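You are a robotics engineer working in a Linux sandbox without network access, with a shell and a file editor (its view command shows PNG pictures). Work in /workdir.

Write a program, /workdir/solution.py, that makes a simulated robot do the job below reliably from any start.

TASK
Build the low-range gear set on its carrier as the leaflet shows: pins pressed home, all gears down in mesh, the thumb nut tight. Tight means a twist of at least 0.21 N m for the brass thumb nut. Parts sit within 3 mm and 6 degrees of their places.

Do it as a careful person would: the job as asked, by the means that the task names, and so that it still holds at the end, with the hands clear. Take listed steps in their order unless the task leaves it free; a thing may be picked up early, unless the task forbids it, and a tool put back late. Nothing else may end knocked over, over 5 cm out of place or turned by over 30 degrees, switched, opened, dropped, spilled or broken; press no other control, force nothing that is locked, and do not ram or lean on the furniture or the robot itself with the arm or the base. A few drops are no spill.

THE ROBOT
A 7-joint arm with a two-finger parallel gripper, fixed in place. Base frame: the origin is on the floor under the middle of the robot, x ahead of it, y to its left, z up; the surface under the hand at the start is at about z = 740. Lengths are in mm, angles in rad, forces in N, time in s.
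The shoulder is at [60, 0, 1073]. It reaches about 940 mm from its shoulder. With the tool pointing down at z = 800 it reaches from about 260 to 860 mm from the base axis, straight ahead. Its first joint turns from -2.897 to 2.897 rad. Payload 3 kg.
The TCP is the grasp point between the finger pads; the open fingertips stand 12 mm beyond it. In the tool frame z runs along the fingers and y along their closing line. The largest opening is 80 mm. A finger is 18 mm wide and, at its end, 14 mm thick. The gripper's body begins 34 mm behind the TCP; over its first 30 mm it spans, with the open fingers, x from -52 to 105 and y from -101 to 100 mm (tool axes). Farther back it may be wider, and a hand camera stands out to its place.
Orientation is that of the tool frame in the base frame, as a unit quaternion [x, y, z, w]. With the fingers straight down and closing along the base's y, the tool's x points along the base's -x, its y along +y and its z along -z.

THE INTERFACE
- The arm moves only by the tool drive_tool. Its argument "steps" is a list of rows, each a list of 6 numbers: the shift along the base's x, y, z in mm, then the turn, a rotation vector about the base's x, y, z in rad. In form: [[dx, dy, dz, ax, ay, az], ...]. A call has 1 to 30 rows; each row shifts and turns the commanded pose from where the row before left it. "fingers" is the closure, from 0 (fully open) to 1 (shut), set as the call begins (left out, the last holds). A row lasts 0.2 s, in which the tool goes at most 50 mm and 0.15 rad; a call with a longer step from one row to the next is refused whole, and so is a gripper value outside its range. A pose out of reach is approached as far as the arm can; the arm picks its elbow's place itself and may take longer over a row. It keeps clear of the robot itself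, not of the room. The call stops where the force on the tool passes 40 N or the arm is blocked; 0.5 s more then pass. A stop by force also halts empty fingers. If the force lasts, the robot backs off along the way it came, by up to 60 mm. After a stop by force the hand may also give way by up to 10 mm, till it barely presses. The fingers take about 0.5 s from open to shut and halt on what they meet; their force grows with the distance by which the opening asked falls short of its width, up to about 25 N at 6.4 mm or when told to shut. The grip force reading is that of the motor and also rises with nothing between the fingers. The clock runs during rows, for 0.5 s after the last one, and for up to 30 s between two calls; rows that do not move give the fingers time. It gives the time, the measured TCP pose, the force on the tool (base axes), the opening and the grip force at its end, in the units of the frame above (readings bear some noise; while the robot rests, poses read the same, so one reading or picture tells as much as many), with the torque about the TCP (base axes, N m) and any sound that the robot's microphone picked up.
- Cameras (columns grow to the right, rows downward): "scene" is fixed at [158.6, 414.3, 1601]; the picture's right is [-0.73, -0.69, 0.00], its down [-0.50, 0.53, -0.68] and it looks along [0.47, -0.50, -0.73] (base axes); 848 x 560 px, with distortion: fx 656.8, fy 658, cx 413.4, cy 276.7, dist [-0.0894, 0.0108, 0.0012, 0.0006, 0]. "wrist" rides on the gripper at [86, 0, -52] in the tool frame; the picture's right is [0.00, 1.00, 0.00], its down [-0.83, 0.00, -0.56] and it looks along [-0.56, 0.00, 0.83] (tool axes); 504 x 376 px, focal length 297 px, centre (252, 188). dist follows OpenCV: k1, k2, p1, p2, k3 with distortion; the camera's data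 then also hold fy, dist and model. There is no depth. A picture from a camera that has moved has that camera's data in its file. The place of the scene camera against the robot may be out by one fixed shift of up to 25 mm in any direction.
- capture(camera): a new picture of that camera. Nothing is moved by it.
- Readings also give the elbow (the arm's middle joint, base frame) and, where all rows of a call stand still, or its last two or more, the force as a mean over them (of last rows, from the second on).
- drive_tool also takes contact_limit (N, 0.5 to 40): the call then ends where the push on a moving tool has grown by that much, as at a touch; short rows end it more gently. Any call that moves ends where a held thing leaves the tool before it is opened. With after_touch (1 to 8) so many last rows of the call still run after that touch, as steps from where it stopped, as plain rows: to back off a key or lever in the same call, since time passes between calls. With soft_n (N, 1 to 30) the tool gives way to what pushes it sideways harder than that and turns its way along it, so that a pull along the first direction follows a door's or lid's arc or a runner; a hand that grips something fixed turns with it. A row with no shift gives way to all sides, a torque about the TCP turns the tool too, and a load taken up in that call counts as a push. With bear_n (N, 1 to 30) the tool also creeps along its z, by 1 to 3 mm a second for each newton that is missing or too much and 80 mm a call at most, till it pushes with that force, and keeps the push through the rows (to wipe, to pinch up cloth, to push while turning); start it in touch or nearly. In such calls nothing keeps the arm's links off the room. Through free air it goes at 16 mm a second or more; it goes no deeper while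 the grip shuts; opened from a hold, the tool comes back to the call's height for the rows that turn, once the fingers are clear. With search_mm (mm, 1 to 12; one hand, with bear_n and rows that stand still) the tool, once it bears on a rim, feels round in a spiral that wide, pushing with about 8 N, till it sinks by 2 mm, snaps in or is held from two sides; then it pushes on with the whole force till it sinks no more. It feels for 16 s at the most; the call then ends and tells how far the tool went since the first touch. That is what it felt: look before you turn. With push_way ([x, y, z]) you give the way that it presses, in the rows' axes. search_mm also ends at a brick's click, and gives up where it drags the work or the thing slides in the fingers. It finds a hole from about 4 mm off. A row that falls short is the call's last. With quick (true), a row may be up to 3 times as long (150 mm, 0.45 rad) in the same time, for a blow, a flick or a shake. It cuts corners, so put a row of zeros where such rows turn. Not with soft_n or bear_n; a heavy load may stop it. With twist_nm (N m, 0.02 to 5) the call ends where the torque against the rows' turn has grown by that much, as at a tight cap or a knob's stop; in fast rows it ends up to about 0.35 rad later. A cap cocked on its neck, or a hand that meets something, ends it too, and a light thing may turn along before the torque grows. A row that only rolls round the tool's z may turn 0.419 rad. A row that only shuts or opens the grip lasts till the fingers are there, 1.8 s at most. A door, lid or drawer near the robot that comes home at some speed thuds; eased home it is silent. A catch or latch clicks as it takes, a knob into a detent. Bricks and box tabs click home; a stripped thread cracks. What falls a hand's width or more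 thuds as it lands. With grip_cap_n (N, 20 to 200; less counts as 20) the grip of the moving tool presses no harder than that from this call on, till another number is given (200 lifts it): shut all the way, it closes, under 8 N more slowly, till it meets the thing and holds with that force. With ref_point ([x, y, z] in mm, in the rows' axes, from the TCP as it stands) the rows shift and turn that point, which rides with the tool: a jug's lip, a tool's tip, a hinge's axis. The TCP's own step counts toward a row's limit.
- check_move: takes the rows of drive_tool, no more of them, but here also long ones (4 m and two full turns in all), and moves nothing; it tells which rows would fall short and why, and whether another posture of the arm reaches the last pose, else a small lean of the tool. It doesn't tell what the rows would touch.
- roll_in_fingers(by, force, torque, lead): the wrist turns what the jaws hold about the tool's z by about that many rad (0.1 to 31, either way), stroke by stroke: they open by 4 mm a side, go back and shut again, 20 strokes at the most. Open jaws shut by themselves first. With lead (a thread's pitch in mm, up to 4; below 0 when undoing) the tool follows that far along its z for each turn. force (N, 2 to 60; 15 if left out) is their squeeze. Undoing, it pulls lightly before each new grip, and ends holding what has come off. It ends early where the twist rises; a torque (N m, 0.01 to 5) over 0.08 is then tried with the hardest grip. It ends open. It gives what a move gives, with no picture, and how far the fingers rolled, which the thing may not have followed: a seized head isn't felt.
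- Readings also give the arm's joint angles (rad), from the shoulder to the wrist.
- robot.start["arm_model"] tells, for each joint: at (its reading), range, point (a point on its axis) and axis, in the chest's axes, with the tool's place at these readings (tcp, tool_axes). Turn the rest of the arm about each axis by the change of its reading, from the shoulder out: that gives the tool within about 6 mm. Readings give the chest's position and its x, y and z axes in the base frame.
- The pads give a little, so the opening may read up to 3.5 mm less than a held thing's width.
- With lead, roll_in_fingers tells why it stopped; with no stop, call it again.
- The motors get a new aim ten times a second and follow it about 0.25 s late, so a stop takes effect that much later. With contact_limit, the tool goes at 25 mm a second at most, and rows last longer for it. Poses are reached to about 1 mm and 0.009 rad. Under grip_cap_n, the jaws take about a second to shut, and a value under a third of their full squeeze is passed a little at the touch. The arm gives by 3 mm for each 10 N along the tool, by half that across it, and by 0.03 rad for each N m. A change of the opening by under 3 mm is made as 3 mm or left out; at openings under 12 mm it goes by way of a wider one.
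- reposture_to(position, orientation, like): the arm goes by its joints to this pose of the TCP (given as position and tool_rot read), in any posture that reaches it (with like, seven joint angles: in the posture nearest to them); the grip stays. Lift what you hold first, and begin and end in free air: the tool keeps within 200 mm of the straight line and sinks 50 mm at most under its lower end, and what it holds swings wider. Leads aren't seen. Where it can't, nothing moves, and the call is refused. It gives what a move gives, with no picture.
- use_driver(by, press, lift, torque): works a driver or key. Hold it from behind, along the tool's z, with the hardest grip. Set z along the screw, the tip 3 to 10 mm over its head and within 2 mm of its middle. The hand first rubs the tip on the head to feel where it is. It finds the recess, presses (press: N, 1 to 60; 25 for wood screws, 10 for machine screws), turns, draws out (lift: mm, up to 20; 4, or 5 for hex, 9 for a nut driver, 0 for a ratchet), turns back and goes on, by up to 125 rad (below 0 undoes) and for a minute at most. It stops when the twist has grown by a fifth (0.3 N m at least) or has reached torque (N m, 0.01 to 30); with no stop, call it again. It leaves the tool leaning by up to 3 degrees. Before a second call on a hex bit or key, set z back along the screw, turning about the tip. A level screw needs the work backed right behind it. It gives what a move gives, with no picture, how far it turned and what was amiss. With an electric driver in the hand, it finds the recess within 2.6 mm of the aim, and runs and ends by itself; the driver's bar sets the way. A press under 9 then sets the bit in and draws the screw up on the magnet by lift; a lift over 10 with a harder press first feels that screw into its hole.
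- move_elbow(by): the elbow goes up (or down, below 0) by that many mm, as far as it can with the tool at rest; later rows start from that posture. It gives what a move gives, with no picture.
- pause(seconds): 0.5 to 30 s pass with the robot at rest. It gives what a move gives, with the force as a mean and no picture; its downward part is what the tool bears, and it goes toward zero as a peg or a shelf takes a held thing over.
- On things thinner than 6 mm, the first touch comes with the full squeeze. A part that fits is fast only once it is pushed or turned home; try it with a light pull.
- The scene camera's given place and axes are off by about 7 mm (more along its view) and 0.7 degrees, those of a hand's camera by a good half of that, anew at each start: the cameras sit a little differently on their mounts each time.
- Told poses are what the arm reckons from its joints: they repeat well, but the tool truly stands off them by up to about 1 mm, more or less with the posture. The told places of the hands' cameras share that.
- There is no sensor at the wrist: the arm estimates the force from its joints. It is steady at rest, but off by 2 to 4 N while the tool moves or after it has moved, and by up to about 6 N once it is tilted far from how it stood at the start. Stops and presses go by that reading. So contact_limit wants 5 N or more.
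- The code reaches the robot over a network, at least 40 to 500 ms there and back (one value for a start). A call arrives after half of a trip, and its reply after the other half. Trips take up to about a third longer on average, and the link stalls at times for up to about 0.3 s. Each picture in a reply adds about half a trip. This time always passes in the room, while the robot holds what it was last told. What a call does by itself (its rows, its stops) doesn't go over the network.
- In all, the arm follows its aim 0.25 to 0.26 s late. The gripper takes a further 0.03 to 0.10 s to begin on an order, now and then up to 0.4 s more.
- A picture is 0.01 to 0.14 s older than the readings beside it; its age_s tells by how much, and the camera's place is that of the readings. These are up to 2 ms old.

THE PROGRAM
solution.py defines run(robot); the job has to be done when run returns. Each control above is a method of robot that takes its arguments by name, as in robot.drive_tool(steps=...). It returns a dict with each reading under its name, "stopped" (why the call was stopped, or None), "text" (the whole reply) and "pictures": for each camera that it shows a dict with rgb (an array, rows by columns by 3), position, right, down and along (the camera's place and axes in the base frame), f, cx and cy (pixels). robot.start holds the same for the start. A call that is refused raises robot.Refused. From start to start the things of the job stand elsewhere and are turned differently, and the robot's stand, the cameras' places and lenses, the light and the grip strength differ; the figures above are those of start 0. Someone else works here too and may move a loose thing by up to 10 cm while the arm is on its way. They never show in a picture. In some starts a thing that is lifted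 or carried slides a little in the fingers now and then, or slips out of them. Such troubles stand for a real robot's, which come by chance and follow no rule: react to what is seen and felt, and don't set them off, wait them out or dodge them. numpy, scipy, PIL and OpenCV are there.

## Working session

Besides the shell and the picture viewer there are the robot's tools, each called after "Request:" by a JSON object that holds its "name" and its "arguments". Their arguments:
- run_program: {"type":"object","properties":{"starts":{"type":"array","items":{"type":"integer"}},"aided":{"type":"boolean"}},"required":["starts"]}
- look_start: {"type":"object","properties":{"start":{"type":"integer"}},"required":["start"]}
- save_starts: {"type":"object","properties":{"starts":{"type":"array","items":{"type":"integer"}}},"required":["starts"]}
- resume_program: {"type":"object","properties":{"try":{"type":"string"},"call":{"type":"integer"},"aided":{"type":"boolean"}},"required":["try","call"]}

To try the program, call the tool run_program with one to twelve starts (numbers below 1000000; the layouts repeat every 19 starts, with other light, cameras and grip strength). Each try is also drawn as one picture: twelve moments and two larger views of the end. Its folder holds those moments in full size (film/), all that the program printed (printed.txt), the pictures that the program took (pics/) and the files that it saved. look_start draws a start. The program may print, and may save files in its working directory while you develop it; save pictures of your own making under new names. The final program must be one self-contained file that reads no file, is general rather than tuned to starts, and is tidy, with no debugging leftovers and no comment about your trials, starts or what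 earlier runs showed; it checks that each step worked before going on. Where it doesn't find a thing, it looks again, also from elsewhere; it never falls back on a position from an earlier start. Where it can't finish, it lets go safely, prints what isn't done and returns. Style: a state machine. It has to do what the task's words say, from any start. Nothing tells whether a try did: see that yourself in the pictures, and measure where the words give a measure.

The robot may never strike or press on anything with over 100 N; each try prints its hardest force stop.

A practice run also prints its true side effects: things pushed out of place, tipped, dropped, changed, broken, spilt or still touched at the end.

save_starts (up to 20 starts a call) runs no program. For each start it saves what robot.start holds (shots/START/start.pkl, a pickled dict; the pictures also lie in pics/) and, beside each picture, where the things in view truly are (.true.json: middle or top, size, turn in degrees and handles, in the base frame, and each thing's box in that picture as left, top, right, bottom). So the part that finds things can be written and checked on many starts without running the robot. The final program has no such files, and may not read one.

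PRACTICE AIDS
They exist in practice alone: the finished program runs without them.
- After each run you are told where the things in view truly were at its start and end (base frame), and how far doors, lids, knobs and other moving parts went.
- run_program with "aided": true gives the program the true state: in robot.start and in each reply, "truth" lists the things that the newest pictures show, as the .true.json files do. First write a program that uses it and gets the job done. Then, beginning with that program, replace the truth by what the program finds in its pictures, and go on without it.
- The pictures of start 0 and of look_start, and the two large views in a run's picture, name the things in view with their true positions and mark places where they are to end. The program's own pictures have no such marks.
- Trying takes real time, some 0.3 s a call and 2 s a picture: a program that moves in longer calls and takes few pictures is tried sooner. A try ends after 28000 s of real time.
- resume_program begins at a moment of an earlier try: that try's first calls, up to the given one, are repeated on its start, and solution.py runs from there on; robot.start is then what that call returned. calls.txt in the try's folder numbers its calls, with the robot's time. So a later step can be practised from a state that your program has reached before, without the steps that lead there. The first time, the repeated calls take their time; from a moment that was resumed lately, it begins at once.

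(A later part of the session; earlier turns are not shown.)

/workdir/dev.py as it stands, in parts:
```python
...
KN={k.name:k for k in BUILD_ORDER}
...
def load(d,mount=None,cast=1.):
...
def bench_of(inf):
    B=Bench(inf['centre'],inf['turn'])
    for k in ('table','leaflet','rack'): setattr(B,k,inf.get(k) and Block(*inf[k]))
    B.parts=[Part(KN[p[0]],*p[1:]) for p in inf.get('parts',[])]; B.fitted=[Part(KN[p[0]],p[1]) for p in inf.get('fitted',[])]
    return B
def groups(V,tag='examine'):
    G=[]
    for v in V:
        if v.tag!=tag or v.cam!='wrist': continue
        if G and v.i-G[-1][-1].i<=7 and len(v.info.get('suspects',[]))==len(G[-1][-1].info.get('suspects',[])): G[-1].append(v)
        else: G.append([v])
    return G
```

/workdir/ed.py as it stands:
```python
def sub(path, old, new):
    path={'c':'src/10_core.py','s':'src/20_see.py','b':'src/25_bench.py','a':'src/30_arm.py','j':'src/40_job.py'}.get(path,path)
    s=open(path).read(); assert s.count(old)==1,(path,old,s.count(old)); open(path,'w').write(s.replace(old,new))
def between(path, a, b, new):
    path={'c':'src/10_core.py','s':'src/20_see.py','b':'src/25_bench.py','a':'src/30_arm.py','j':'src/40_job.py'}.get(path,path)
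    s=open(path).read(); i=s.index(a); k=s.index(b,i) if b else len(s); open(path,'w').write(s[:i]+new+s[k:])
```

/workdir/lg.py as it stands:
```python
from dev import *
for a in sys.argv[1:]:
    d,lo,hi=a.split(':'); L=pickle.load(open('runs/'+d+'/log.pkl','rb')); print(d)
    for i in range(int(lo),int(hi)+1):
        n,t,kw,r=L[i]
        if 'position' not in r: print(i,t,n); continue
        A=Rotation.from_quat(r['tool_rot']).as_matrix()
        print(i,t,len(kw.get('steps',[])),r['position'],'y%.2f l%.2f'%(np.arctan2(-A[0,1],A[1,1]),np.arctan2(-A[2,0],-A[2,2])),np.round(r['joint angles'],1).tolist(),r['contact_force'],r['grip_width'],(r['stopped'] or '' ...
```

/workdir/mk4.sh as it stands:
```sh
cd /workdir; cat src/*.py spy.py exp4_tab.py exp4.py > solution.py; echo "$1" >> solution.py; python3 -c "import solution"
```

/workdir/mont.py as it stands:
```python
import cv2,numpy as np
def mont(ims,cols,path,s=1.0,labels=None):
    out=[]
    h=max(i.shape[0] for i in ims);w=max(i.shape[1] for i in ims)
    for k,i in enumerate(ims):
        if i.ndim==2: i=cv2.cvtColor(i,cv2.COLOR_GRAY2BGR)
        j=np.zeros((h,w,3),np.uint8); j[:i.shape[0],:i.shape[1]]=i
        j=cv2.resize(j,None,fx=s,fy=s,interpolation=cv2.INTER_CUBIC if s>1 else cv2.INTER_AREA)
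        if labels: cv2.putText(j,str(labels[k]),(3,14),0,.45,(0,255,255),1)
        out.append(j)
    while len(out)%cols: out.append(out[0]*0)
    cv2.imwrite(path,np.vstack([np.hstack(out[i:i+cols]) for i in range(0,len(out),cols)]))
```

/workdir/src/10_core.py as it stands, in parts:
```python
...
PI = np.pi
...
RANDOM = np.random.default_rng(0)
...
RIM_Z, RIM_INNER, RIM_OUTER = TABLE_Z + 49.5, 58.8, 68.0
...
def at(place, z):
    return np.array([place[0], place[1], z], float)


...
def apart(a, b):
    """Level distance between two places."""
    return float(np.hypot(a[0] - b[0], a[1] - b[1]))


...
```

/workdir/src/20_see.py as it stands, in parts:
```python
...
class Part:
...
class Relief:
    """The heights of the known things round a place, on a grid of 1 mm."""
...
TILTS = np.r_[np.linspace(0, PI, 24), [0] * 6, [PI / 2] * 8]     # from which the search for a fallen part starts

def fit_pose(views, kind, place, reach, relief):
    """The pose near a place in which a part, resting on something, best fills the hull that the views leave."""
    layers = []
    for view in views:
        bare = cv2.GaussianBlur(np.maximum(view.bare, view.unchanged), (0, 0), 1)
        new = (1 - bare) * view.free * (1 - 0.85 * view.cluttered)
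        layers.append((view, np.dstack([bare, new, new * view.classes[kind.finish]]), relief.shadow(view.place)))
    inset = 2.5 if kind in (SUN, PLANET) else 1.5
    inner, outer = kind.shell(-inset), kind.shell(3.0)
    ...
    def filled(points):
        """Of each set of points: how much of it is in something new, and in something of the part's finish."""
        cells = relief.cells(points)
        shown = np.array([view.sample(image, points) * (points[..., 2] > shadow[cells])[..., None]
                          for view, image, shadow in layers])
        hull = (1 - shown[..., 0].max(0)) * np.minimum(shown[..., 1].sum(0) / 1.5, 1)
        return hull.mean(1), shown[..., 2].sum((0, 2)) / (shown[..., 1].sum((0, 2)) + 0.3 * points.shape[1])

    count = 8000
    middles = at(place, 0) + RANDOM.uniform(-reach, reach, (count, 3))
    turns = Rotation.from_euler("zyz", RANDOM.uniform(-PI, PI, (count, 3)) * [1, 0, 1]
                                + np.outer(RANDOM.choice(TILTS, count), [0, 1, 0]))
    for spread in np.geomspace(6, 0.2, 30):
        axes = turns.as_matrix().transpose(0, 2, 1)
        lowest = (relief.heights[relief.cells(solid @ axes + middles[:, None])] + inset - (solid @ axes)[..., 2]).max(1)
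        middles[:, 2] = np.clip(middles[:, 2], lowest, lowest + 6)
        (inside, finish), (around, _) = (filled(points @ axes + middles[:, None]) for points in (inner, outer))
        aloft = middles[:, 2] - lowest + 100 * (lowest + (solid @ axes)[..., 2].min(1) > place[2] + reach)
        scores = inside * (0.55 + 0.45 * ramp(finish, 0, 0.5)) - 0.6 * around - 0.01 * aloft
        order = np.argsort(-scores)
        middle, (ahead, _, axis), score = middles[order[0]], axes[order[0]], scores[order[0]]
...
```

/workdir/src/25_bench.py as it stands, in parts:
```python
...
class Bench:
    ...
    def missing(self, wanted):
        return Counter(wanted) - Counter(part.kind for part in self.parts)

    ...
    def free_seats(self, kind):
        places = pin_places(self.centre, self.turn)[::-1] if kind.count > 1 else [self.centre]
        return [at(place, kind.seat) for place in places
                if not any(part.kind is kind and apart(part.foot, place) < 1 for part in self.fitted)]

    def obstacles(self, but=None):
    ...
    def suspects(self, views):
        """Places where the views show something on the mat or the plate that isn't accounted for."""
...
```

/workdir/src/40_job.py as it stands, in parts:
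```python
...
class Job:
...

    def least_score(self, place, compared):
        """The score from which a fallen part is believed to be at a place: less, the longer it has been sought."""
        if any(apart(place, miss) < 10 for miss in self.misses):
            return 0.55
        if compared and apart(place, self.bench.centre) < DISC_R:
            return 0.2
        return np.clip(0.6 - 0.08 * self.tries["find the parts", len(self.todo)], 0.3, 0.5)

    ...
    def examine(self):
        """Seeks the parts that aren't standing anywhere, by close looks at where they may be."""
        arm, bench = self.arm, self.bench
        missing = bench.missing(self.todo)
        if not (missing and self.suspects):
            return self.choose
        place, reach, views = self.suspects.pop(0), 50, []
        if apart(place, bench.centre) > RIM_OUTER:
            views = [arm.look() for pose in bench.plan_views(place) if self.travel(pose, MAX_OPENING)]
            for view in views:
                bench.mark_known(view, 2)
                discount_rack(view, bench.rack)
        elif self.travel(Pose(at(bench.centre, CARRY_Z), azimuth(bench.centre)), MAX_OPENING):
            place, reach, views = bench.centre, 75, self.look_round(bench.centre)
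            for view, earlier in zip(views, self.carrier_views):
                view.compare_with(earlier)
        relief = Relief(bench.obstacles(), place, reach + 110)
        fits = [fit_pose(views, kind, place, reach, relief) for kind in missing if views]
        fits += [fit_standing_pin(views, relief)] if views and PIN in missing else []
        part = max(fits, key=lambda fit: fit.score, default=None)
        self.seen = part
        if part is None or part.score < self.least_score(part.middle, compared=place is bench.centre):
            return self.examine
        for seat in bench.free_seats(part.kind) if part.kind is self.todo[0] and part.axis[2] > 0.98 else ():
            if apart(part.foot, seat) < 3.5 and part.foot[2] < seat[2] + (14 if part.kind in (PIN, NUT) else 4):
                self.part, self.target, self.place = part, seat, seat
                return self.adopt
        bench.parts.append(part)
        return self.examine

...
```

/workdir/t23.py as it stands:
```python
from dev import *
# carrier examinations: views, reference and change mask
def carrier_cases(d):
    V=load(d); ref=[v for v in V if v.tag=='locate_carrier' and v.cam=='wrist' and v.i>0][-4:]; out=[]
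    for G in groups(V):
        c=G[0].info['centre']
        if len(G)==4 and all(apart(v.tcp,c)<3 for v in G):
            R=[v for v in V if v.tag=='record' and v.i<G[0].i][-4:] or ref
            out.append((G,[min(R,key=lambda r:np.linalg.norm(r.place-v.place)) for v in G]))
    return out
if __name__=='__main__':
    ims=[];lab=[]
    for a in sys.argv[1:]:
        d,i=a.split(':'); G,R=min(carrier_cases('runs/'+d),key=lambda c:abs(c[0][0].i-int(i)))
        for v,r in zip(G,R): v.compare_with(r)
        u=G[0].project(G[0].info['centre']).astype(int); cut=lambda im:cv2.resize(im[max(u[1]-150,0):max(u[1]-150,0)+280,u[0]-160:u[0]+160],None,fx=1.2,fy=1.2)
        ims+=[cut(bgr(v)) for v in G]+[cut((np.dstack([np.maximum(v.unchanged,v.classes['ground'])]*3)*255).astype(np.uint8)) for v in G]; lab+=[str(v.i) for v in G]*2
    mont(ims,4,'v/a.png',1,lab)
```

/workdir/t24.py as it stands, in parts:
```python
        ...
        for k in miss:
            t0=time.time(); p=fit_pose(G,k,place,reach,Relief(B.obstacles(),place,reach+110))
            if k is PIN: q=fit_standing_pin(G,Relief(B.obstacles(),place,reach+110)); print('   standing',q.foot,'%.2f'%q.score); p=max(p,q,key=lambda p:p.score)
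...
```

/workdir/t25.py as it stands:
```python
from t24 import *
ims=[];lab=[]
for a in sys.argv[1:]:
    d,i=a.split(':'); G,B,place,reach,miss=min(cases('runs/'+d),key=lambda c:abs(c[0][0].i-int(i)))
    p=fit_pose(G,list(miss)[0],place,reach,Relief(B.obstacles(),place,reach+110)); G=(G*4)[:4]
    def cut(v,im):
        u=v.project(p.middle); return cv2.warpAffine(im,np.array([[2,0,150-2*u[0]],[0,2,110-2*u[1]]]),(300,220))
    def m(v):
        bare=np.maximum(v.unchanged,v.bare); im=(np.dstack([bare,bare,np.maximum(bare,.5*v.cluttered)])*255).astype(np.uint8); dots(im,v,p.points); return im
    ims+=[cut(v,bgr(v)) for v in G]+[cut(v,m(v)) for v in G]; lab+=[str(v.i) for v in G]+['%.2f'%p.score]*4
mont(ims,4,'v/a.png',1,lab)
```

```bash
cd /workdir && python3 - <<'E'
from ed import *
sub('j','''        if any(apart(place, miss) < 10 for miss in self.misses):
            return 0.55
''','''        misses = sum(apart(place, miss) < 15 for miss in self.misses)
        if misses:
            return 0.5 + 0.04 * misses
''')
sub('j','for kind in missing if views]','for kind in 3 * list(missing) if views]')
E
cat > t28.py <<'E'
from dev import *
for d in sorted(sum([glob.glob('runs/'+a+'*') for a in sys.argv[1:]],[])):
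    V=load(d); L=pickle.load(open(d+'/log.pkl','rb'))
    for G in groups(V,'survey'):
        inf=next((r['info'] for n,t,k,r in L[G[-1].i+1:] if 'table' in r['info']),None)
        if not inf: continue
        B=bench_of(inf); t0=time.time(); S=B.suspects(G)
        print(d[5:],G[0].i,len(G),[k.name for k in B.missing([KN[k] for k in inf['todo']])],[s.round().astype(int).tolist() for s in S],'%.1f'%(time.time()-t0))
E
(python3 t28.py 043 038 030 044 > o1.txt & python3 t28.py 041 029 > o2.txt; wait); cat o1.txt o2.txt
```

```text
030_start17 11 7 [] [] 0.8
030_start17 46 7 ['pin'] [[480, 159, 747]] 0.8
030_start17 145 7 ['pin'] [[553, 112, 747]] 0.8
030_start17 264 7 ['pin'] [] 0.8
030_start17 335 7 ['pin'] [] 0.8
030_start17 422 7 ['pin'] [] 0.8
038_start12 12 7 [] [] 0.9
038_start12 47 7 ['pin'] [[567, 214, 747]] 0.9
038_start12 132 7 ['pin'] [[448, 154, 747]] 0.8
043_start12 12 7 [] [] 0.8
043_start12 47 7 ['pin'] [] 0.8
043_start12 106 7 ['pin'] [[448, 154, 740]] 0.8
044_start5 12 7 [] [] 0.8
044_start5 48 7 ['thrust bearing'] [] 0.8
044_start5 113 7 ['sun gear'] [] 0.8
044_start5 165 7 [] [] 0.8
044_start5 201 7 [] [] 0.8
029_start12 21 7 [] [] 0.9
029_start12 182 7 ['bush'] [[664, -112, 747]] 0.9
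029_start12 339 7 ['sun gear'] [[769, 169, 747]] 0.9
029_start17 21 7 [] [] 0.9
029_start17 282 7 [] [] 0.8
029_start3 21 7 [] [] 0.8
029_start3 255 7 [] [] 0.8
029_start5 21 7 [] [] 0.8
029_start5 515 7 [] [] 0.8
029_start5 564 7 [] [] 0.8
041_start38 21 7 [] [[904, 128, 747]] 0.8
041_start39 21 7 [] [] 0.7
041_start40 21 7 [] [] 0.8
041_start41 21 7 [] [] 1.0
```

```bash
cd /workdir && sh mk4.sh ""
```

```text
(no output)
```

Request:
{"name": "resume_program", "arguments": {"try": "029_start12", "call": 110, "aided": true}}

```text
start 12: the program ran to its end; ended at 802 s after 275 calls; force stops 0; side effects: none; picture: runs/045_start12/film.png
truly, at the start (base frame, mm): bronze bush middle [651.0, -178.0, 756.0], turned 131.0 degrees; planet gear middle [778.0, -295.0, 750.0], turned -78.0 degrees; bronze bush middle [666.0, -70.0, 756.0], turned 165.0 degrees; planet gear middle [562.0, -118.0, 750.0], turned -7.0 degrees; bronze bush middle [619.0, -35.0, 756.0], turned -34.0 degrees; planet gear middle [867.0, -200.0, 750.0], turned -26.0 degrees; bronze bush middle [551.0, -15.0, 756.0], turned -5.0 degrees; planet gear middle [790.0, -198.0, 750.0], turned -50.0 degrees; thrust bearing middle [757.0, 22.0, 745.0], turned 12.0 degrees; sun gear middle [763.0, 173.0, 750.0], turned -53.0 degrees; ring gear middle [569.0, 289.0, 750.0], turned -2.0 degrees; carrier cross middle [534.0, 440.0, 752.0], turned 17.0 degrees; planet pin middle [720.0, -39.0, 770.0], turned -90.0 degrees; planet pin middle [720.0, -83.0, 770.0], turned -90.0 degrees; planet pin middle [720.0, -127.0, 770.0], turned -90.0 degrees; planet pin middle [720.0, -171.0, 770.0], turned -90.0 degrees
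truly, at the end (base frame, mm): bronze bush middle [651.0, -178.0, 756.0], turned 131.0 degrees; planet gear middle [778.0, -295.0, 750.0], turned -78.0 degrees; bronze bush middle [666.0, -70.0, 756.0], turned 165.0 degrees; planet gear middle [562.0, -118.0, 750.0], turned -7.0 degrees; bronze bush middle [619.0, -35.0, 756.0], turned -34.0 degrees; planet gear middle [867.0, -200.0, 750.0], turned -26.0 degrees; bronze bush middle [551.0, -15.0, 756.0], turned -5.0 degrees; planet gear middle [790.0, -198.0, 750.0], turned -50.0 degrees; thrust bearing middle [757.0, 22.0, 745.0], turned 12.0 degrees; sun gear middle [763.0, 173.0, 750.0], turned -53.0 degrees; ring gear middle [569.0, 289.0, 750.0], turned -2.0 degrees; carrier cross middle [534.0, 440.0, 752.0], turned 17.0 degrees; planet pin middle [582.0, 148.0, 796.0], turned -61.0 degrees; planet pin middle [582.0, 92.0, 796.0], turned 153.0 degrees; planet pin middle [638.0, 92.0, 796.0], turned -95.0 degrees; planet pin middle [638.0, 148.0, 796.0], turned -7.0 degrees
```

Request:
{"name": "resume_program", "arguments": {"try": "029_start5", "call": 83, "aided": true}}

```text
start 5: the program ran to its end; ended at 650 s after 228 calls; force stops 0; side effects: none; picture: runs/046_start5/film.png
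truly, at the start (base frame, mm): bronze bush middle [341.0, 432.0, 756.0], turned -9.0 degrees; planet gear middle [477.0, 194.0, 750.0], turned 164.0 degrees; bronze bush middle [427.0, 314.0, 756.0], turned 107.0 degrees; planet gear middle [822.0, 412.0, 750.0], turned -57.0 degrees; bronze bush middle [570.0, 352.0, 756.0], turned 12.0 degrees; planet gear middle [756.0, 511.0, 750.0], turned 7.0 degrees; bronze bush middle [565.0, 246.0, 756.0], turned 161.0 degrees; planet gear middle [840.0, 268.0, 750.0], turned -157.0 degrees; thrust bearing middle [427.0, 658.0, 745.0], turned -108.0 degrees; sun gear middle [510.0, 620.0, 750.0], turned -129.0 degrees; ring gear middle [244.0, 548.0, 750.0], turned -165.0 degrees; carrier cross middle [119.0, 791.0, 752.0], turned -102.0 degrees; planet pin middle [654.0, 422.0, 770.0], turned -42.0 degrees; planet pin middle [687.0, 393.0, 770.0], turned -42.0 degrees; planet pin middle [719.0, 363.0, 770.0], turned -42.0 degrees; planet pin middle [752.0, 334.0, 770.0], turned -42.0 degrees
truly, at the end (base frame, mm): bronze bush middle [341.0, 432.0, 756.0], turned -9.0 degrees; planet gear middle [477.0, 194.0, 750.0], turned 164.0 degrees; bronze bush middle [427.0, 314.0, 756.0], turned 107.0 degrees; bronze bush middle [570.0, 352.0, 756.0], turned 12.0 degrees; planet gear middle [756.0, 511.0, 750.0], turned 7.0 degrees; bronze bush middle [565.0, 246.0, 756.0], turned 161.0 degrees; thrust bearing middle [427.0, 658.0, 745.0], turned -108.0 degrees; sun gear middle [510.0, 620.0, 750.0], turned -129.0 degrees; ring gear middle [244.0, 548.0, 750.0], turned -165.0 degrees; carrier cross middle [119.0, 791.0, 752.0], turned -102.0 degrees; planet pin middle [453.0, 521.0, 796.0], turned 80.0 degrees; planet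 pin middle [413.0, 481.0, 796.0], turned 125.0 degrees; planet pin middle [453.0, 441.0, 796.0], turned -172.0 degrees; planet pin middle [493.0, 481.0, 796.0], turned -53.0 degrees; brass thumb nut middle [269.0, 793.0, 748.0], turned -114.0 degrees; leaflet middle [615.0, 732.0, 873.0], turned -46.0 degrees
```

Request:
{"name": "resume_program", "arguments": {"try": "029_start17", "call": 158, "aided": true}}

```text
start 17: the program ran to its end; ended at 790 s after 213 calls; force stops 0; side effects: none; picture: runs/047_start17/film.png
truly, at the start (base frame, mm): bronze bush middle [773.0, 18.0, 756.0], turned 96.0 degrees; planet gear middle [539.0, -137.0, 750.0], turned 20.0 degrees; bronze bush middle [486.0, 18.0, 756.0], turned -81.0 degrees; planet gear middle [468.0, 86.0, 750.0], turned 86.0 degrees; bronze bush middle [813.0, -223.0, 756.0], turned -103.0 degrees; planet gear middle [617.0, -103.0, 750.0], turned 176.0 degrees; bronze bush middle [698.0, -414.0, 756.0], turned 158.0 degrees; planet gear middle [614.0, -353.0, 750.0], turned 73.0 degrees; thrust bearing middle [709.0, 260.0, 745.0], turned -112.0 degrees; sun gear middle [721.0, 180.0, 750.0], turned -100.0 degrees; ring gear middle [557.0, 222.0, 750.0], turned -104.0 degrees; carrier cross middle [803.0, 368.0, 752.0], turned 127.0 degrees; planet pin middle [717.0, -121.0, 770.0], turned -99.0 degrees; planet pin middle [710.0, -165.0, 770.0], turned -99.0 degrees; planet pin middle [703.0, -208.0, 770.0], turned -99.0 degrees; planet pin middle [696.0, -251.0, 770.0], turned -99.0 degrees
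truly, at the end (base frame, mm): bronze bush middle [773.0, 18.0, 756.0], turned 96.0 degrees; planet gear middle [539.0, -137.0, 750.0], turned 20.0 degrees; bronze bush middle [638.0, -8.0, 796.0], turned -127.0 degrees; planet gear middle [468.0, 86.0, 750.0], turned 86.0 degrees; bronze bush middle [813.0, -223.0, 756.0], turned -103.0 degrees; planet gear middle [617.0, -103.0, 750.0], turned 176.0 degrees; bronze bush middle [582.0, -8.0, 796.0], turned 55.0 degrees; planet gear middle [614.0, -353.0, 750.0], turned 73.0 degrees; thrust bearing middle [709.0, 260.0, 745.0], turned -112.0 degrees; sun gear middle [721.0, 180.0, 750.0], turned -100.0 degrees; ring gear middle [557.0, 222.0, 750.0], turned -104.0 degrees; carrier cross middle [803.0, 368.0, 752.0], turned 127.0 degrees; planet pin middle [638.0, 48.0, 796.0], turned -43.0 degrees; planet pin middle [582.0, 48.0, 796.0], turned 79.0 degrees; planet pin middle [582.0, -8.0, 796.0], turned 138.0 degrees; planet pin middle [638.0, -8.0, 796.0], turned -100.0 degrees
```

```bash
cd /workdir && python3 rep.py 045 046 047
```

```text
== 045_start12
   carry pin14 DROP [ 4.6 -0.9 -0. ] {((-40.0, 37.0, 13.0), 71)} centre [610.8 119.4 780. ]
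  #43 recover pin14
  #44 survey pin14
   examine pin14 seen pin [571.6 155.7 793. ] tilt 72 score 0.79 true ([571.0, 156.0, 793.0], 71)
  #81 park pin14
  #87 doubt pin14
   examine pin14 seen pin [430.7 350.3 766.5] tilt 0 score 0.72 true ([430.0, 351.0, 766.0], 0)
   carry pin14 RECOVERED [0.2 0.  0. ] tilt 1
   carry pin14 DROP [20.4  1.   0. ] {((-8.0, 30.0, 26.0), 0)} centre [610.8 119.4 780. ]
  #121 recover pin14
  #122 survey pin14
   examine pin14 seen pin [604.4 148.2 806.5] tilt 0 score 0.79 true ([603.0, 149.0, 806.0], 0)
  #156 park pin14
  #160 doubt pin14
   examine pin14 seen pin [452.2 151.2 766.5] tilt 0 score 0.68 true ([451.0, 152.0, 766.0], 0)
   carry pin14 RECOVERED [ 0.9 -0.  -0.2] tilt 1
   carry pin14 DROP [  7.9 -16.8  -0. ] {((-20.0, 11.0, 26.0), 0)} centre [610.8 119.4 780. ]
  #196 recover pin14
  #197 survey pin14
   examine pin14 seen pin [592.4 130.3 806.5] tilt 0 score 0.56 true ([591.0, 130.0, 806.0], 0)
  #232 park pin14
  #236 doubt pin14
   examine pin14 seen pin [448.5 160.7 766.5] tilt 0 score 0.71 true ([448.0, 161.0, 766.0], 0)
   carry pin14 RECOVERED [ 1.5  0.2 -0. ] tilt 0
   pops: {}
== 046_start5
   carry pin15 DROP [-0. -0.  0.] {((-40.0, 1.0, 18.0), 0)} centre [452.6 480.1 780. ]
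  #46 recover pin15
  #47 survey pin15
   examine pin15 seen pin [413.1 480.2 806.5] tilt 0 score 0.67 true ([413.0, 481.0, 798.0], 0)
  #74 adopt pin15
   carry pin14 RECOVERED [-0.3 -0.1 -0. ] tilt 0
   carry pin14 DROP [-26.1 -11.4  -0. ] {((1.0, 43.0, 10.0), 77)} centre [452.6 480.1 780. ]
  #110 recover pin14
  #111 survey pin14
   examine pin14 seen pin [453.7 522.1 790.5] tilt 78 score 0.73 true ([454.0, 523.0, 790.0], 77)
  #146 park pin14
  #153 doubt pin14
   examine pin14 seen pin [109.8 507.6 766.5] tilt 0 score 0.73 true ([110.0, 508.0, 766.0], 0)
   carry pin14 RECOVERED [-0.3  0.   0.3] tilt 0
   carry pin14 DROP [ 0. -0.  0.] {((0.0, 41.0, 18.0), 0)} centre [452.6 480.1 780. ]
  #188 recover pin14
  #189 survey pin14
   examine pin14 seen pin [452.4 519.6 806.5] tilt 0 score 0.61 true ([453.0, 521.0, 798.0], 0)
  #218 adopt pin14
   pops: {}
== 047_start17
   carry bush12 DROP [ 0. -0.  0.] {((-27.0, -29.0, 16.0), 0)} centre [608.5  20.2 780. ]
  #44 recover bush12
  #45 survey bush12
   examine bush12 seen bush [591.6 -12.8 796.8] tilt 174 score 0.32 true ([582.0, -9.0, 796.0], 0)
  #81 doubt bush12
   examine bush12 seen bush [592.2 -11.4 796.8] tilt 173 score 0.31 true ([582.0, -8.0, 796.0], 0)
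   examine bush12 seen bush [615.  -75.7 756.6] tilt 175 score 0.31 true ([638.0, -8.0, 796.0], 0)
   examine bush12 seen bush [ 535.7 -134.1  776. ] tilt 0 score 0.06 true ([582.0, -8.0, 796.0], 0)
   examine bush12 seen bush [507.9  48.  750.1] tilt 97 score 0.07 true ([582.0, -8.0, 796.0], 0)
   examine bush12 seen bush [ 742.5 -149.   749.9] tilt 97 score 0.21 true ([813.0, -223.0, 756.0], 0)
   examine bush12 seen bush [851.1  24.1 792.3] tilt 107 score 0.18 true ([773.0, 18.0, 756.0], 0)
   examine bush12 seen bush [509.2 242.8 757.8] tilt 159 score 0.09 true ([582.0, -8.0, 796.0], 0)
   examine bush12 seen bush [719.8 183.3 770.1] tilt 98 score 0.15 true ([773.0, 18.0, 756.0], 0)
   examine bush12 NOT RECOVERED
   pops: {}
```

```bash
cd /workdir && python3 - <<'E'
from ed import *
sub('s','def fit_pose(views, kind, place, reach, relief):','def fit_pose(views, kind, place, reach, relief, guesses):')
between('s','''    count = 8000
''','''    for spread in np.geomspace(6, 0.2, 30)''','''    count = 8000
    middles = np.vstack([at(place, 0) + RANDOM.uniform(-reach, reach, (count, 3))] + [part.middle for part in guesses])
    angles = RANDOM.uniform(-PI, PI, (count, 3)) * [1, 0, 1] + np.outer(RANDOM.choice(TILTS, count), [0, 1, 0])
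    turns = Rotation.from_matrix([*Rotation.from_euler("zyz", angles).as_matrix(), *(part.axes for part in guesses)])
''')
sub('j','''        fits = [fit_pose(views, kind, place, reach, relief) for kind in 3 * list(missing) if views]
''','''        fits = [fit_pose(views, kind, place, reach, relief, [Part(kind, seat, bench.turn) for seat in bench.free_seats(kind)])
                for kind in 3 * list(missing) if views]
''')
for f in('t24.py','t25.py'):
    s=open(f).read()
    s=s.replace('p=fit_pose(G,k,place,reach,Relief(B.obstacles(),place,reach+110))','p=fit_pose(G,k,place,reach,Relief(B.obstacles(),place,reach+110),[Part(k,s,B.turn) for s in B.free_seats(k) if reach>50])').replace('p=fit_pose(G,list(miss)[0],place,reach,Relief(B.obstacles(),place,reach+110))','k=list(miss)[0]; p=fit_pose(G,k,place,reach,Relief(B.obstacles(),place,reach+110),[Part(k,s,B.turn) for s in B.free_seats(k) if reach>50])')
    open(f,'w').write(s)
E
(python3 t24.py 047_start17:0:100 046_start5 044_start5 > o1.txt &  python3 t24.py 037_start3 033_start3 031_start3:0:140 043_start12:100:130 > o2.txt; wait); cat o1.txt o2.txt | grep '^  [Tnf]'; python3 t25.py 047_start17:62
```

```text
  TRUE  047 68 4 bush C 0.86 gap 0 err 2.4 tilt 0/0
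  TRUE  047 86 4 bush C 0.87 gap 0 err 2.0 tilt 0/0
  false 047 97 4 bush - 0.31 gap 2 [615. -75. 757.]
  near  046 68 4 pin C 0.67 gap 0 err 8.5 tilt 0/0
  TRUE  046 131 4 pin C 0.73 gap 0 err 1.0 tilt 78/77
  TRUE  046 157 4 pin - 0.73 gap 30 err 0.8 tilt 0/0
  near  046 212 4 pin C 0.61 gap 0 err 8.6 tilt 0/0
  TRUE  044 67 4 beari C 0.26 gap 0 err 1.4 tilt 0/0
  TRUE  044 132 4 gear C 0.90 gap -0 err 1.0 tilt 0/180
  false 037 32 4 cross C 0.01 gap -0 [674. -53. 834.]
  TRUE  037 43 4 cross - 0.85 gap 30 err 0.9 tilt 179/180
  TRUE  037 76 4 cross - 0.88 gap 30 err 2.1 tilt 0/0
  near  037 129 4 cross C 0.38 gap 4 err 36.2 tilt 83/10
  TRUE  037 140 4 cross - 0.77 gap -0 err 1.2 tilt 9/10
  TRUE  037 171 4 cross - 0.88 gap 30 err 1.5 tilt 0/0
  TRUE  037 223 4 cross C 0.83 gap 1 err 1.4 tilt 0/0
  TRUE  037 261 4 cross - 0.88 gap 30 err 1.3 tilt 0/0
  TRUE  033 69 4 gear C 0.88 gap -3 err 2.8 tilt 87/90
  TRUE  033 87 4 gear C 0.92 gap -1 err 2.6 tilt 90/90
  TRUE  033 105 4 gear C 0.90 gap -2 err 3.4 tilt 90/90
  TRUE  033 127 4 gear - 0.93 gap 30 err 0.8 tilt 90/90
  TRUE  033 201 4 gear C 0.82 gap -2 err 2.4 tilt 0/0
  TRUE  033 284 4 gear C 0.92 gap 1 err 2.9 tilt 20/17
  TRUE  031 68 4 bush C 0.82 gap -0 err 4.0 tilt 78/81
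  TRUE  031 130 4 bush C 0.85 gap 0 err 1.6 tilt 96/98
  TRUE  043 123 4 pin C 0.26 gap 30 err 3.3 tilt 0/0
```

View /workdir/v/a.png

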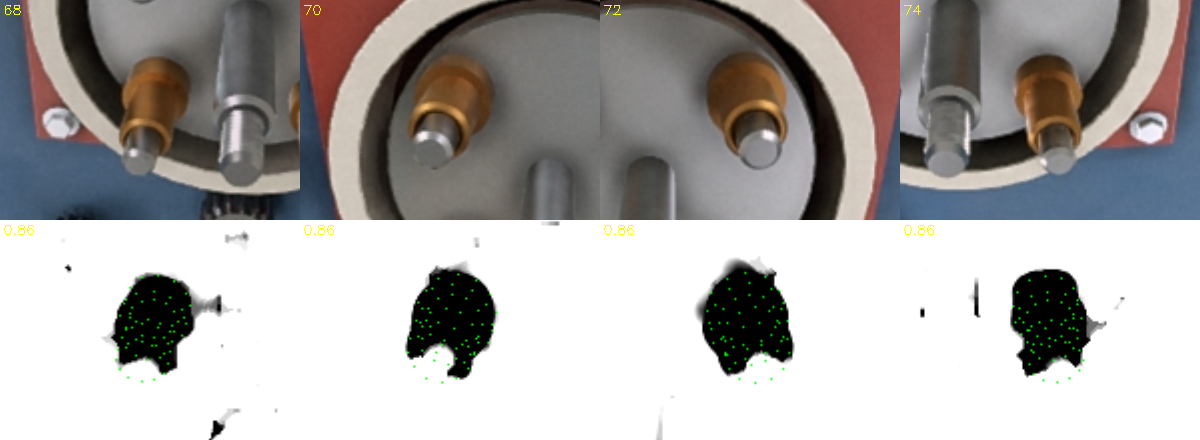

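```bash
cd /workdir && python3 - <<'E'
from ed import *
between('j','    def least_score(','        return np.clip(0.6','''    def least_score(self, part, compared):
        """The score from which a fallen part is believed to lie as fitted: less, the longer it has been sought."""
        misses = sum(apart(part.middle, miss) < 15 for miss in self.misses)
        if misses:
            return 0.5 + 0.04 * misses
        if compared and all(apart(point, self.bench.centre) < RIM_OUTER for point in part.points):
            return 0.2
''')
sub('j','self.least_score(part.middle, compared','self.least_score(part, compared')
E
sh mk4.sh ""
```

```text
(no output)
```

Request:
{"name": "resume_program", "arguments": {"try": "029_start17", "call": 158, "aided": true}}

```text
start 17: the program ran to its end; ended at 1136 s after 396 calls; force stops 0; side effects: none; picture: runs/048_start17/film.png
truly, at the start (base frame, mm): bronze bush middle [773.0, 18.0, 756.0], turned 96.0 degrees; planet gear middle [539.0, -137.0, 750.0], turned 20.0 degrees; bronze bush middle [486.0, 18.0, 756.0], turned -81.0 degrees; planet gear middle [468.0, 86.0, 750.0], turned 86.0 degrees; bronze bush middle [813.0, -223.0, 756.0], turned -103.0 degrees; planet gear middle [617.0, -103.0, 750.0], turned 176.0 degrees; bronze bush middle [698.0, -414.0, 756.0], turned 158.0 degrees; planet gear middle [614.0, -353.0, 750.0], turned 73.0 degrees; thrust bearing middle [709.0, 260.0, 745.0], turned -112.0 degrees; sun gear middle [721.0, 180.0, 750.0], turned -100.0 degrees; ring gear middle [557.0, 222.0, 750.0], turned -104.0 degrees; carrier cross middle [803.0, 368.0, 752.0], turned 127.0 degrees; planet pin middle [717.0, -121.0, 770.0], turned -99.0 degrees; planet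 pin middle [710.0, -165.0, 770.0], turned -99.0 degrees; planet pin middle [703.0, -208.0, 770.0], turned -99.0 degrees; planet pin middle [696.0, -251.0, 770.0], turned -99.0 degrees
truly, at the end (base frame, mm): bronze bush middle [351.0, -9.0, 750.0], turned -91.0 degrees; planet gear middle [539.0, -137.0, 750.0], turned 20.0 degrees; bronze bush middle [638.0, -8.0, 796.0], turned -127.0 degrees; planet gear middle [468.0, 86.0, 750.0], turned 86.0 degrees; bronze bush middle [813.0, -223.0, 756.0], turned -103.0 degrees; planet gear middle [617.0, -103.0, 750.0], turned 176.0 degrees; bronze bush middle [582.0, -8.0, 796.0], turned 45.0 degrees; planet gear middle [614.0, -353.0, 750.0], turned 73.0 degrees; thrust bearing middle [709.0, 260.0, 745.0], turned -112.0 degrees; sun gear middle [721.0, 180.0, 750.0], turned -100.0 degrees; ring gear middle [557.0, 222.0, 750.0], turned -104.0 degrees; carrier cross middle [803.0, 368.0, 752.0], turned 127.0 degrees; planet pin middle [638.0, 48.0, 796.0], turned -43.0 degrees; planet pin middle [582.0, 48.0, 796.0], turned 79.0 degrees; planet pin middle [582.0, -8.0, 796.0], turned 138.0 degrees; planet pin middle [638.0, -8.0, 796.0], turned -100.0 degrees
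```

Request:
{"name": "resume_program", "arguments": {"try": "029_start3", "call": 372, "aided": true}}

```text
start 3: the program ran to its end; ended at 1217 s after 290 calls; force stops 2, the hardest at 40 N; side effects: none; picture: runs/049_start3/film.png
truly, at the start (base frame, mm): bronze bush middle [576.0, -193.0, 756.0], turned -49.0 degrees; planet gear middle [467.0, -39.0, 750.0], turned 166.0 degrees; bronze bush middle [506.0, -169.0, 756.0], turned -87.0 degrees; planet gear middle [782.0, 26.0, 750.0], turned 82.0 degrees; bronze bush middle [634.0, -173.0, 756.0], turned -179.0 degrees; planet gear middle [496.0, -107.0, 750.0], turned 175.0 degrees; bronze bush middle [671.0, -214.0, 756.0], turned 5.0 degrees; planet gear middle [604.0, -428.0, 750.0], turned 83.0 degrees; thrust bearing middle [891.0, 288.0, 745.0], turned 71.0 degrees; sun gear middle [707.0, 198.0, 750.0], turned 130.0 degrees; ring gear middle [586.0, 191.0, 750.0], turned -91.0 degrees; carrier cross middle [636.0, 415.0, 752.0], turned 38.0 degrees; planet pin middle [757.0, -142.0, 770.0], turned -84.0 degrees; planet pin middle [762.0, -185.0, 770.0], turned -84.0 degrees; planet pin middle [767.0, -229.0, 770.0], turned -84.0 degrees; planet pin middle [771.0, -273.0, 770.0], turned -84.0 degrees
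truly, at the end (base frame, mm): bronze bush middle [638.0, -9.0, 796.0], turned -68.0 degrees; planet gear middle [638.0, -9.0, 800.0], turned 143.0 degrees; bronze bush middle [639.0, 49.0, 796.0], turned -27.0 degrees; planet gear middle [639.0, 49.0, 800.0], turned -73.0 degrees; bronze bush middle [581.0, -8.0, 796.0], turned 33.0 degrees; planet gear middle [582.0, 49.0, 800.0], turned 97.0 degrees; bronze bush middle [582.0, 49.0, 796.0], turned 153.0 degrees; planet gear middle [581.0, -8.0, 800.0], turned -38.0 degrees; sun gear middle [610.0, 20.0, 800.0], turned -165.0 degrees; ring gear middle [586.0, 191.0, 750.0], turned -91.0 degrees; carrier cross middle [636.0, 415.0, 752.0], turned 38.0 degrees; planet pin middle [638.0, 48.0, 796.0], turned -34.0 degrees; planet pin middle [582.0, 48.0, 796.0], turned 80.0 degrees; planet pin middle [582.0, -8.0, 796.0], turned 146.0 degrees; planet pin middle [638.0, -8.0, 796.0], turned -96.0 degrees; brass thumb nut middle [433.0, 212.0, 748.0], turned -49.0 degrees
```

```bash
cd /workdir && sh mk4.sh "LEFT=1"
```

```text
(no output)
```

Request:
{"name": "resume_program", "arguments": {"try": "029_start3", "call": 477, "aided": true}}

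```text
start 3: the program ran to its end; ended at 1393 s after 276 calls; force stops 1, the hardest at 40 N; side effects: none; picture: runs/050_start3/film.png
truly, at the start (base frame, mm): bronze bush middle [576.0, -193.0, 756.0], turned -49.0 degrees; planet gear middle [467.0, -39.0, 750.0], turned 166.0 degrees; bronze bush middle [506.0, -169.0, 756.0], turned -87.0 degrees; planet gear middle [782.0, 26.0, 750.0], turned 82.0 degrees; bronze bush middle [634.0, -173.0, 756.0], turned -179.0 degrees; planet gear middle [496.0, -107.0, 750.0], turned 175.0 degrees; bronze bush middle [671.0, -214.0, 756.0], turned 5.0 degrees; planet gear middle [604.0, -428.0, 750.0], turned 83.0 degrees; thrust bearing middle [891.0, 288.0, 745.0], turned 71.0 degrees; sun gear middle [707.0, 198.0, 750.0], turned 130.0 degrees; ring gear middle [586.0, 191.0, 750.0], turned -91.0 degrees; carrier cross middle [636.0, 415.0, 752.0], turned 38.0 degrees; planet pin middle [757.0, -142.0, 770.0], turned -84.0 degrees; planet pin middle [762.0, -185.0, 770.0], turned -84.0 degrees; planet pin middle [767.0, -229.0, 770.0], turned -84.0 degrees; planet pin middle [771.0, -273.0, 770.0], turned -84.0 degrees
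truly, at the end (base frame, mm): planet gear middle [638.0, -9.0, 800.0], turned 142.0 degrees; planet gear middle [638.0, 48.0, 800.0], turned 124.0 degrees; planet gear middle [581.0, 49.0, 800.0], turned -56.0 degrees; planet gear middle [581.0, -9.0, 800.0], turned -37.0 degrees; sun gear middle [610.0, 20.0, 800.0], turned -163.0 degrees; ring gear middle [609.0, 20.0, 800.0], turned -26.0 degrees; carrier cross middle [610.0, 20.0, 824.0], turned 90.0 degrees; planet pin middle [638.0, 48.0, 796.0], turned -31.0 degrees; planet pin middle [582.0, 48.0, 796.0], turned 81.0 degrees; planet pin middle [582.0, -8.0, 796.0], turned 146.0 degrees; planet pin middle [638.0, -8.0, 796.0], turned -96.0 degrees; brass thumb nut middle [572.0, 16.0, 796.0], turned -154.0 degrees; pin holder middle [765.0, -207.0, 750.0], turned -84.0 degrees
```

```bash
cd /workdir && python3 rep.py 048 049 050
```

```text
== 048_start17
   carry bush12 DROP [19.3 20.6  0. ] {((-40.0, 11.0, 10.0), 98)} centre [608.5  20.2 780. ]
  #44 recover bush12
  #45 survey bush12
   examine bush12 seen bush [567.3  31.6 790.1] tilt 98 score 0.82 true ([569.0, 31.0, 790.0], 98)
  #81 park bush12
  #86 doubt bush12
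   examine bush12 seen bush [ 449.3 -156.1  750.1] tilt 98 score 0.78 true ([452.0, -157.0, 750.0], 98)
  #109 park bush12
  #118 doubt bush12
   examine bush12 seen bush [ 506.4 -243.6  756. ] tilt 0 score 0.82 true ([508.0, -244.0, 756.0], 0)
   carry bush12 RECOVERED [0.1 0.2 0. ] tilt 0
   carry bush12 DROP [ 5.6  2.4 -0. ] {((-27.0, -28.0, 16.0), 0)} centre [608.5  20.2 780. ]
  #152 recover bush12
  #153 survey bush12
   examine bush12 seen bush [579.9  -7.9 796. ] tilt 0 score 0.86 true ([582.0, -8.0, 796.0], 0)
  #181 adopt bush12
   carry bush11 RECOVERED [-0.8 -0.4 -0.4] tilt 0
   carry bush11 DROP [ -8.  -29.8   0. ] {((-261.0, -29.0, -30.0), 98)} centre [608.5  20.2 780. ]
  #215 recover bush11
  #216 survey bush11
  #241 doubt bush11
   examine bush11 seen bush [349.7  -7.9 750.1] tilt 97 score 0.78 true ([351.0, -9.0, 750.0], 98)
  #266 survey bush11
  #285 survey bush11
  #304 survey bush11
  #322 survey bush11
  #341 survey bush11
  #360 survey bush11
  #378 survey bush11
   survey bush11 NOT RECOVERED
   pops: {}
== 049_start3
   carry planet5 DROP [-17.3 -21.9  -0. ] {((-46.0, 6.0, 18.0), 90)} centre [609.6  21.1 780. ]
  #44 recover planet5
  #45 survey planet5
   examine planet5 seen planet gear [566.8  28.  798.8] tilt 82 score 0.89 true ([564.0, 27.0, 798.0], 90)
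  #80 park planet5
  #85 doubt planet5
   examine planet5 seen planet gear [460.1 134.6 758. ] tilt 90 score 0.94 true ([461.0, 134.0, 758.0], 90)
  #109 park planet5
   carry planet5 RECOVERED [ 1.2  0.3 -0.1] tilt 180
   carry planet5 DROP [0. 0. 0.] {((-29.0, 27.0, 20.0), 180)} centre [609.6  21.1 780. ]
  #136 recover planet5
  #137 survey planet5
   examine planet5 seen planet gear [569.1  30.1 805.9] tilt 0 score 0.32 true ([581.0, 48.0, 800.0], 180)
   pick planet5 #171 fingers: 1.0 [570.4 27.6 824.7] [1.7 0.2 -0.7] 29.4 passed its limit at 40 N (the
  #172 doubt planet5
   examine planet5 seen planet gear [581.5  51.  800.2] tilt 0 score 0.88 true ([582.0, 49.0, 800.0], 180)
  #183 adopt planet5
   carry planet4 RECOVERED [-0.4  0.  -0.1] tilt 0
   carry planet4 DROP [-20.9  -2.1  -0. ] {((7.0, 42.0, 19.0), 48)} centre [609.6  21.1 780. ]
  #222 recover planet4
  #223 survey planet4
   examine planet4 seen planet gear [616.9  63.3 794.4] tilt 0 score 0.89 true ([617.0, 63.0, 799.0], 48)
  #257 park planet4
   carry planet4 RECOVERED [ 0.4  0.1 -0.1] tilt 0
   pops: {'pick planet': '#79', 'fit planet': '#280'}
== 050_start3
   carry nut1 DROP [ 0.1 26.9  0. ] {((0.0, 44.0, 32.0), 138)} centre [609.6  21.1 780. ]
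  #43 recover nut1
  #44 survey nut1
   examine nut1 seen thumb nut [608.9  66.  810.4] tilt 50 score 0.87 true ([610.0, 65.0, 812.0], 138)
  #78 park nut1
   carry nut1 RECOVERED [-0.1  0.   0.4] tilt 180
   carry nut1 DROP [-7.2 -8.5  0. ] {((-38.0, -6.0, 30.0), 67)} centre [609.6  21.1 780. ]
  #104 recover nut1
  #105 survey nut1
   examine nut1 seen thumb nut [570.1  17.4 810.3] tilt 76 score 0.79 true ([572.0, 15.0, 810.0], 67)
  #138 doubt nut1
   examine nut1 seen thumb nut [569.7  20.1 795.9] tilt 89 score 0.73 true ([572.0, 16.0, 796.0], 90)
  #149 survey nut1
   examine nut1 seen thumb nut [569.6  19.4 796.2] tilt 88 score 0.72 true ([572.0, 16.0, 796.0], 90)
  #176 survey nut1
   examine nut1 seen thumb nut [569.6  19.  796.6] tilt 84 score 0.73 true ([572.0, 16.0, 796.0], 90)
  #204 survey nut1
   examine nut1 seen thumb nut [569.7  19.  796.6] tilt 84 score 0.72 true ([572.0, 16.0, 796.0], 90)
  #232 survey nut1
   examine nut1 seen thumb nut [569.7  18.9 796.4] tilt 85 score 0.75 true ([572.0, 16.0, 796.0], 90)
  #259 survey nut1
   survey nut1 NOT RECOVERED
   pops: {'pick nut': '#77'}
```

```bash
cd /workdir && grep -v '^ *$' runs/048_start17/printed.txt | grep -A14 '#241 doubt' | cut -c1-170; python3 lg.py 048_start17:258:268 048_start17:281:286 | cut -c1-200; python3 t25.py 049_start3:158 049_start3:243
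```

```text
 545 #241 doubt bush 11
 545 #241 examine bush 11
      ok reposture [-0.2 -0.3 -0.6] [-0.813, -0.955, 0.995, 2.985, 0.908, 1.037, -0.66] [-0.45, -0.707, 0.562, 3.033, 0.496, 0.792, -0.363] 1.7000000000000455
      ok reposture [ 0.2  0.2 -0.1] [-0.604, -0.85, 0.906, 2.979, 0.806, 0.965, 1.147] [-0.215, -0.653, 0.436, 3.021, 0.382, 0.771, 1.452] 1.7000000000000455
      ok reposture [-0.5  0.3 -0.1] [-0.792, -0.782, 0.787, 3.004, 0.71, 0.88, -2.213] [0.164, -0.67, -0.449, 3.033, -0.396, 0.761, -1.443] 3.0
      seen bush [349.7  -7.9 750.1] tilt 97 score 0.78 true ([351.0, -9.0, 750.0], 98)
 582 #262 examine bush 11
 582 #262 choose bush 11
 582 #262 sight bush 11
      ok reposture [ 0.  -0.2  0.2] [0.604, -0.565, -0.74, 2.894, -0.541, 0.766, -2.759] [0.086, -0.454, -0.136, 2.92, -0.08, 0.677, -3.093] 2.1000000000000227
 592 #266 survey bush 11
      ok reposture [-0.3  0.4 -0.3] None [-0.59, -0.553, 0.03, 2.721, 0.019, 0.984, -0.009] 882.2
      ok reposture [-0.1  0.1  0.6] None [0.756, 0.208, 0.096, 1.908, -0.028, 1.028, 0.016] 893.8
 623 #283 examine bush 11
 623 #283 choose bush 11
048_start17
258 examine 2 [342.5, -49.9, 937.0] y1.54 l0.00 [-0.8, -0.8, 0.8, 3.0, 0.7, 0.9, -2.2] [0.5, -0.6, -2.3] 79.8   
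259 examine 0 [342.0, -49.6, 936.9] y1.54 l0.00 [0.2, -0.7, -0.4, 3.0, -0.4, 0.8, -1.4] [0.8, -0.8, -1.2] 79.8   
260 examine 13 [387.2, -9.4, 917.0] y3.12 l0.01 [0.6, -0.5, -0.8, 2.9, -0.6, 0.7, -2.8] [0.1, 0.5, -2.5] 79.8   
261 examine 3 [387.7, -9.0, 880.6] y3.12 l0.01 [0.7, -0.3, -0.8, 2.9, -0.5, 0.5, -2.8] [0.1, 0.4, -0.8] 79.8   
262 examine capture
263 sight 3 [387.4, -8.6, 917.7] y3.12 l0.00 [0.6, -0.5, -0.8, 2.9, -0.6, 0.7, -2.8] [0.1, -0.7, -2.2] 79.8   
264 sight 2 [387.5, -8.7, 936.7] y3.12 l0.00 [0.6, -0.6, -0.7, 2.9, -0.5, 0.8, -2.8] [0.3, -0.8, -2.1] 79.8   
265 sight 0 [387.5, -8.9, 936.9] y3.12 l0.00 [0.1, -0.5, -0.1, 2.9, -0.1, 0.7, -3.1] [1.3, -0.3, -0.4] 79.8   
266 sight 24 [349.2, -8.8, 920.2] y0.55 l0.21 [-1.1, -1.7, 1.4, 3.0, 1.6, 1.7, -1.5] [0.6, -0.7, -1.2] 34.1   ['out of reach, approached as far as the arm canrow 20 (row 20: joint 4 at its end (1 is a
267 survey 5 [348.8, -8.6, 1030.3] y0.55 l0.20 [-1.1, -1.5, 0.9, 2.9, 1.1, 1.6, -1.5] [0.8, 0.5, -0.7] 34.1   
268 survey 10 [360.2, -188.8, 1030.3] y-0.57 l-0.01 [-1.8, -1.3, 1.1, 2.6, 1.0, 1.5, -0.8] [0.2, 0.4, -1.6] 79.8   
048_start17
281 survey capture
282 survey 9 [598.7, -275.7, 1030.6] y-0.47 l-0.00 [0.0, 0.2, -0.5, 1.9, 0.1, 1.0, -0.1] [0.4, -0.1, -1.5] 79.8   
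283 survey capture
284 sight 2 [598.9, -275.2, 1030.8] y-0.47 l-0.00 [0.0, 0.2, -0.5, 1.9, 0.1, 1.0, -0.1] [0.3, 0.0, -1.5] 79.8   
285 sight 12 [370.8, -38.5, 931.0] y-0.04 l0.22 [0.6, -0.8, -1.0, 3.0, -1.1, 0.7, 0.6] [-0.3, -1.4, -2.2] 33.5   ["out of reach, approached as far as the arm canrow 10 (row 10: the arm would meet the 
286 survey 4 [369.9, -38.5, 1029.8] y-0.04 l0.22 [0.6, -1.1, -0.7, 2.9, -0.8, 1.1, 0.5] [-0.8, 0.1, -0.7] 33.5   
```

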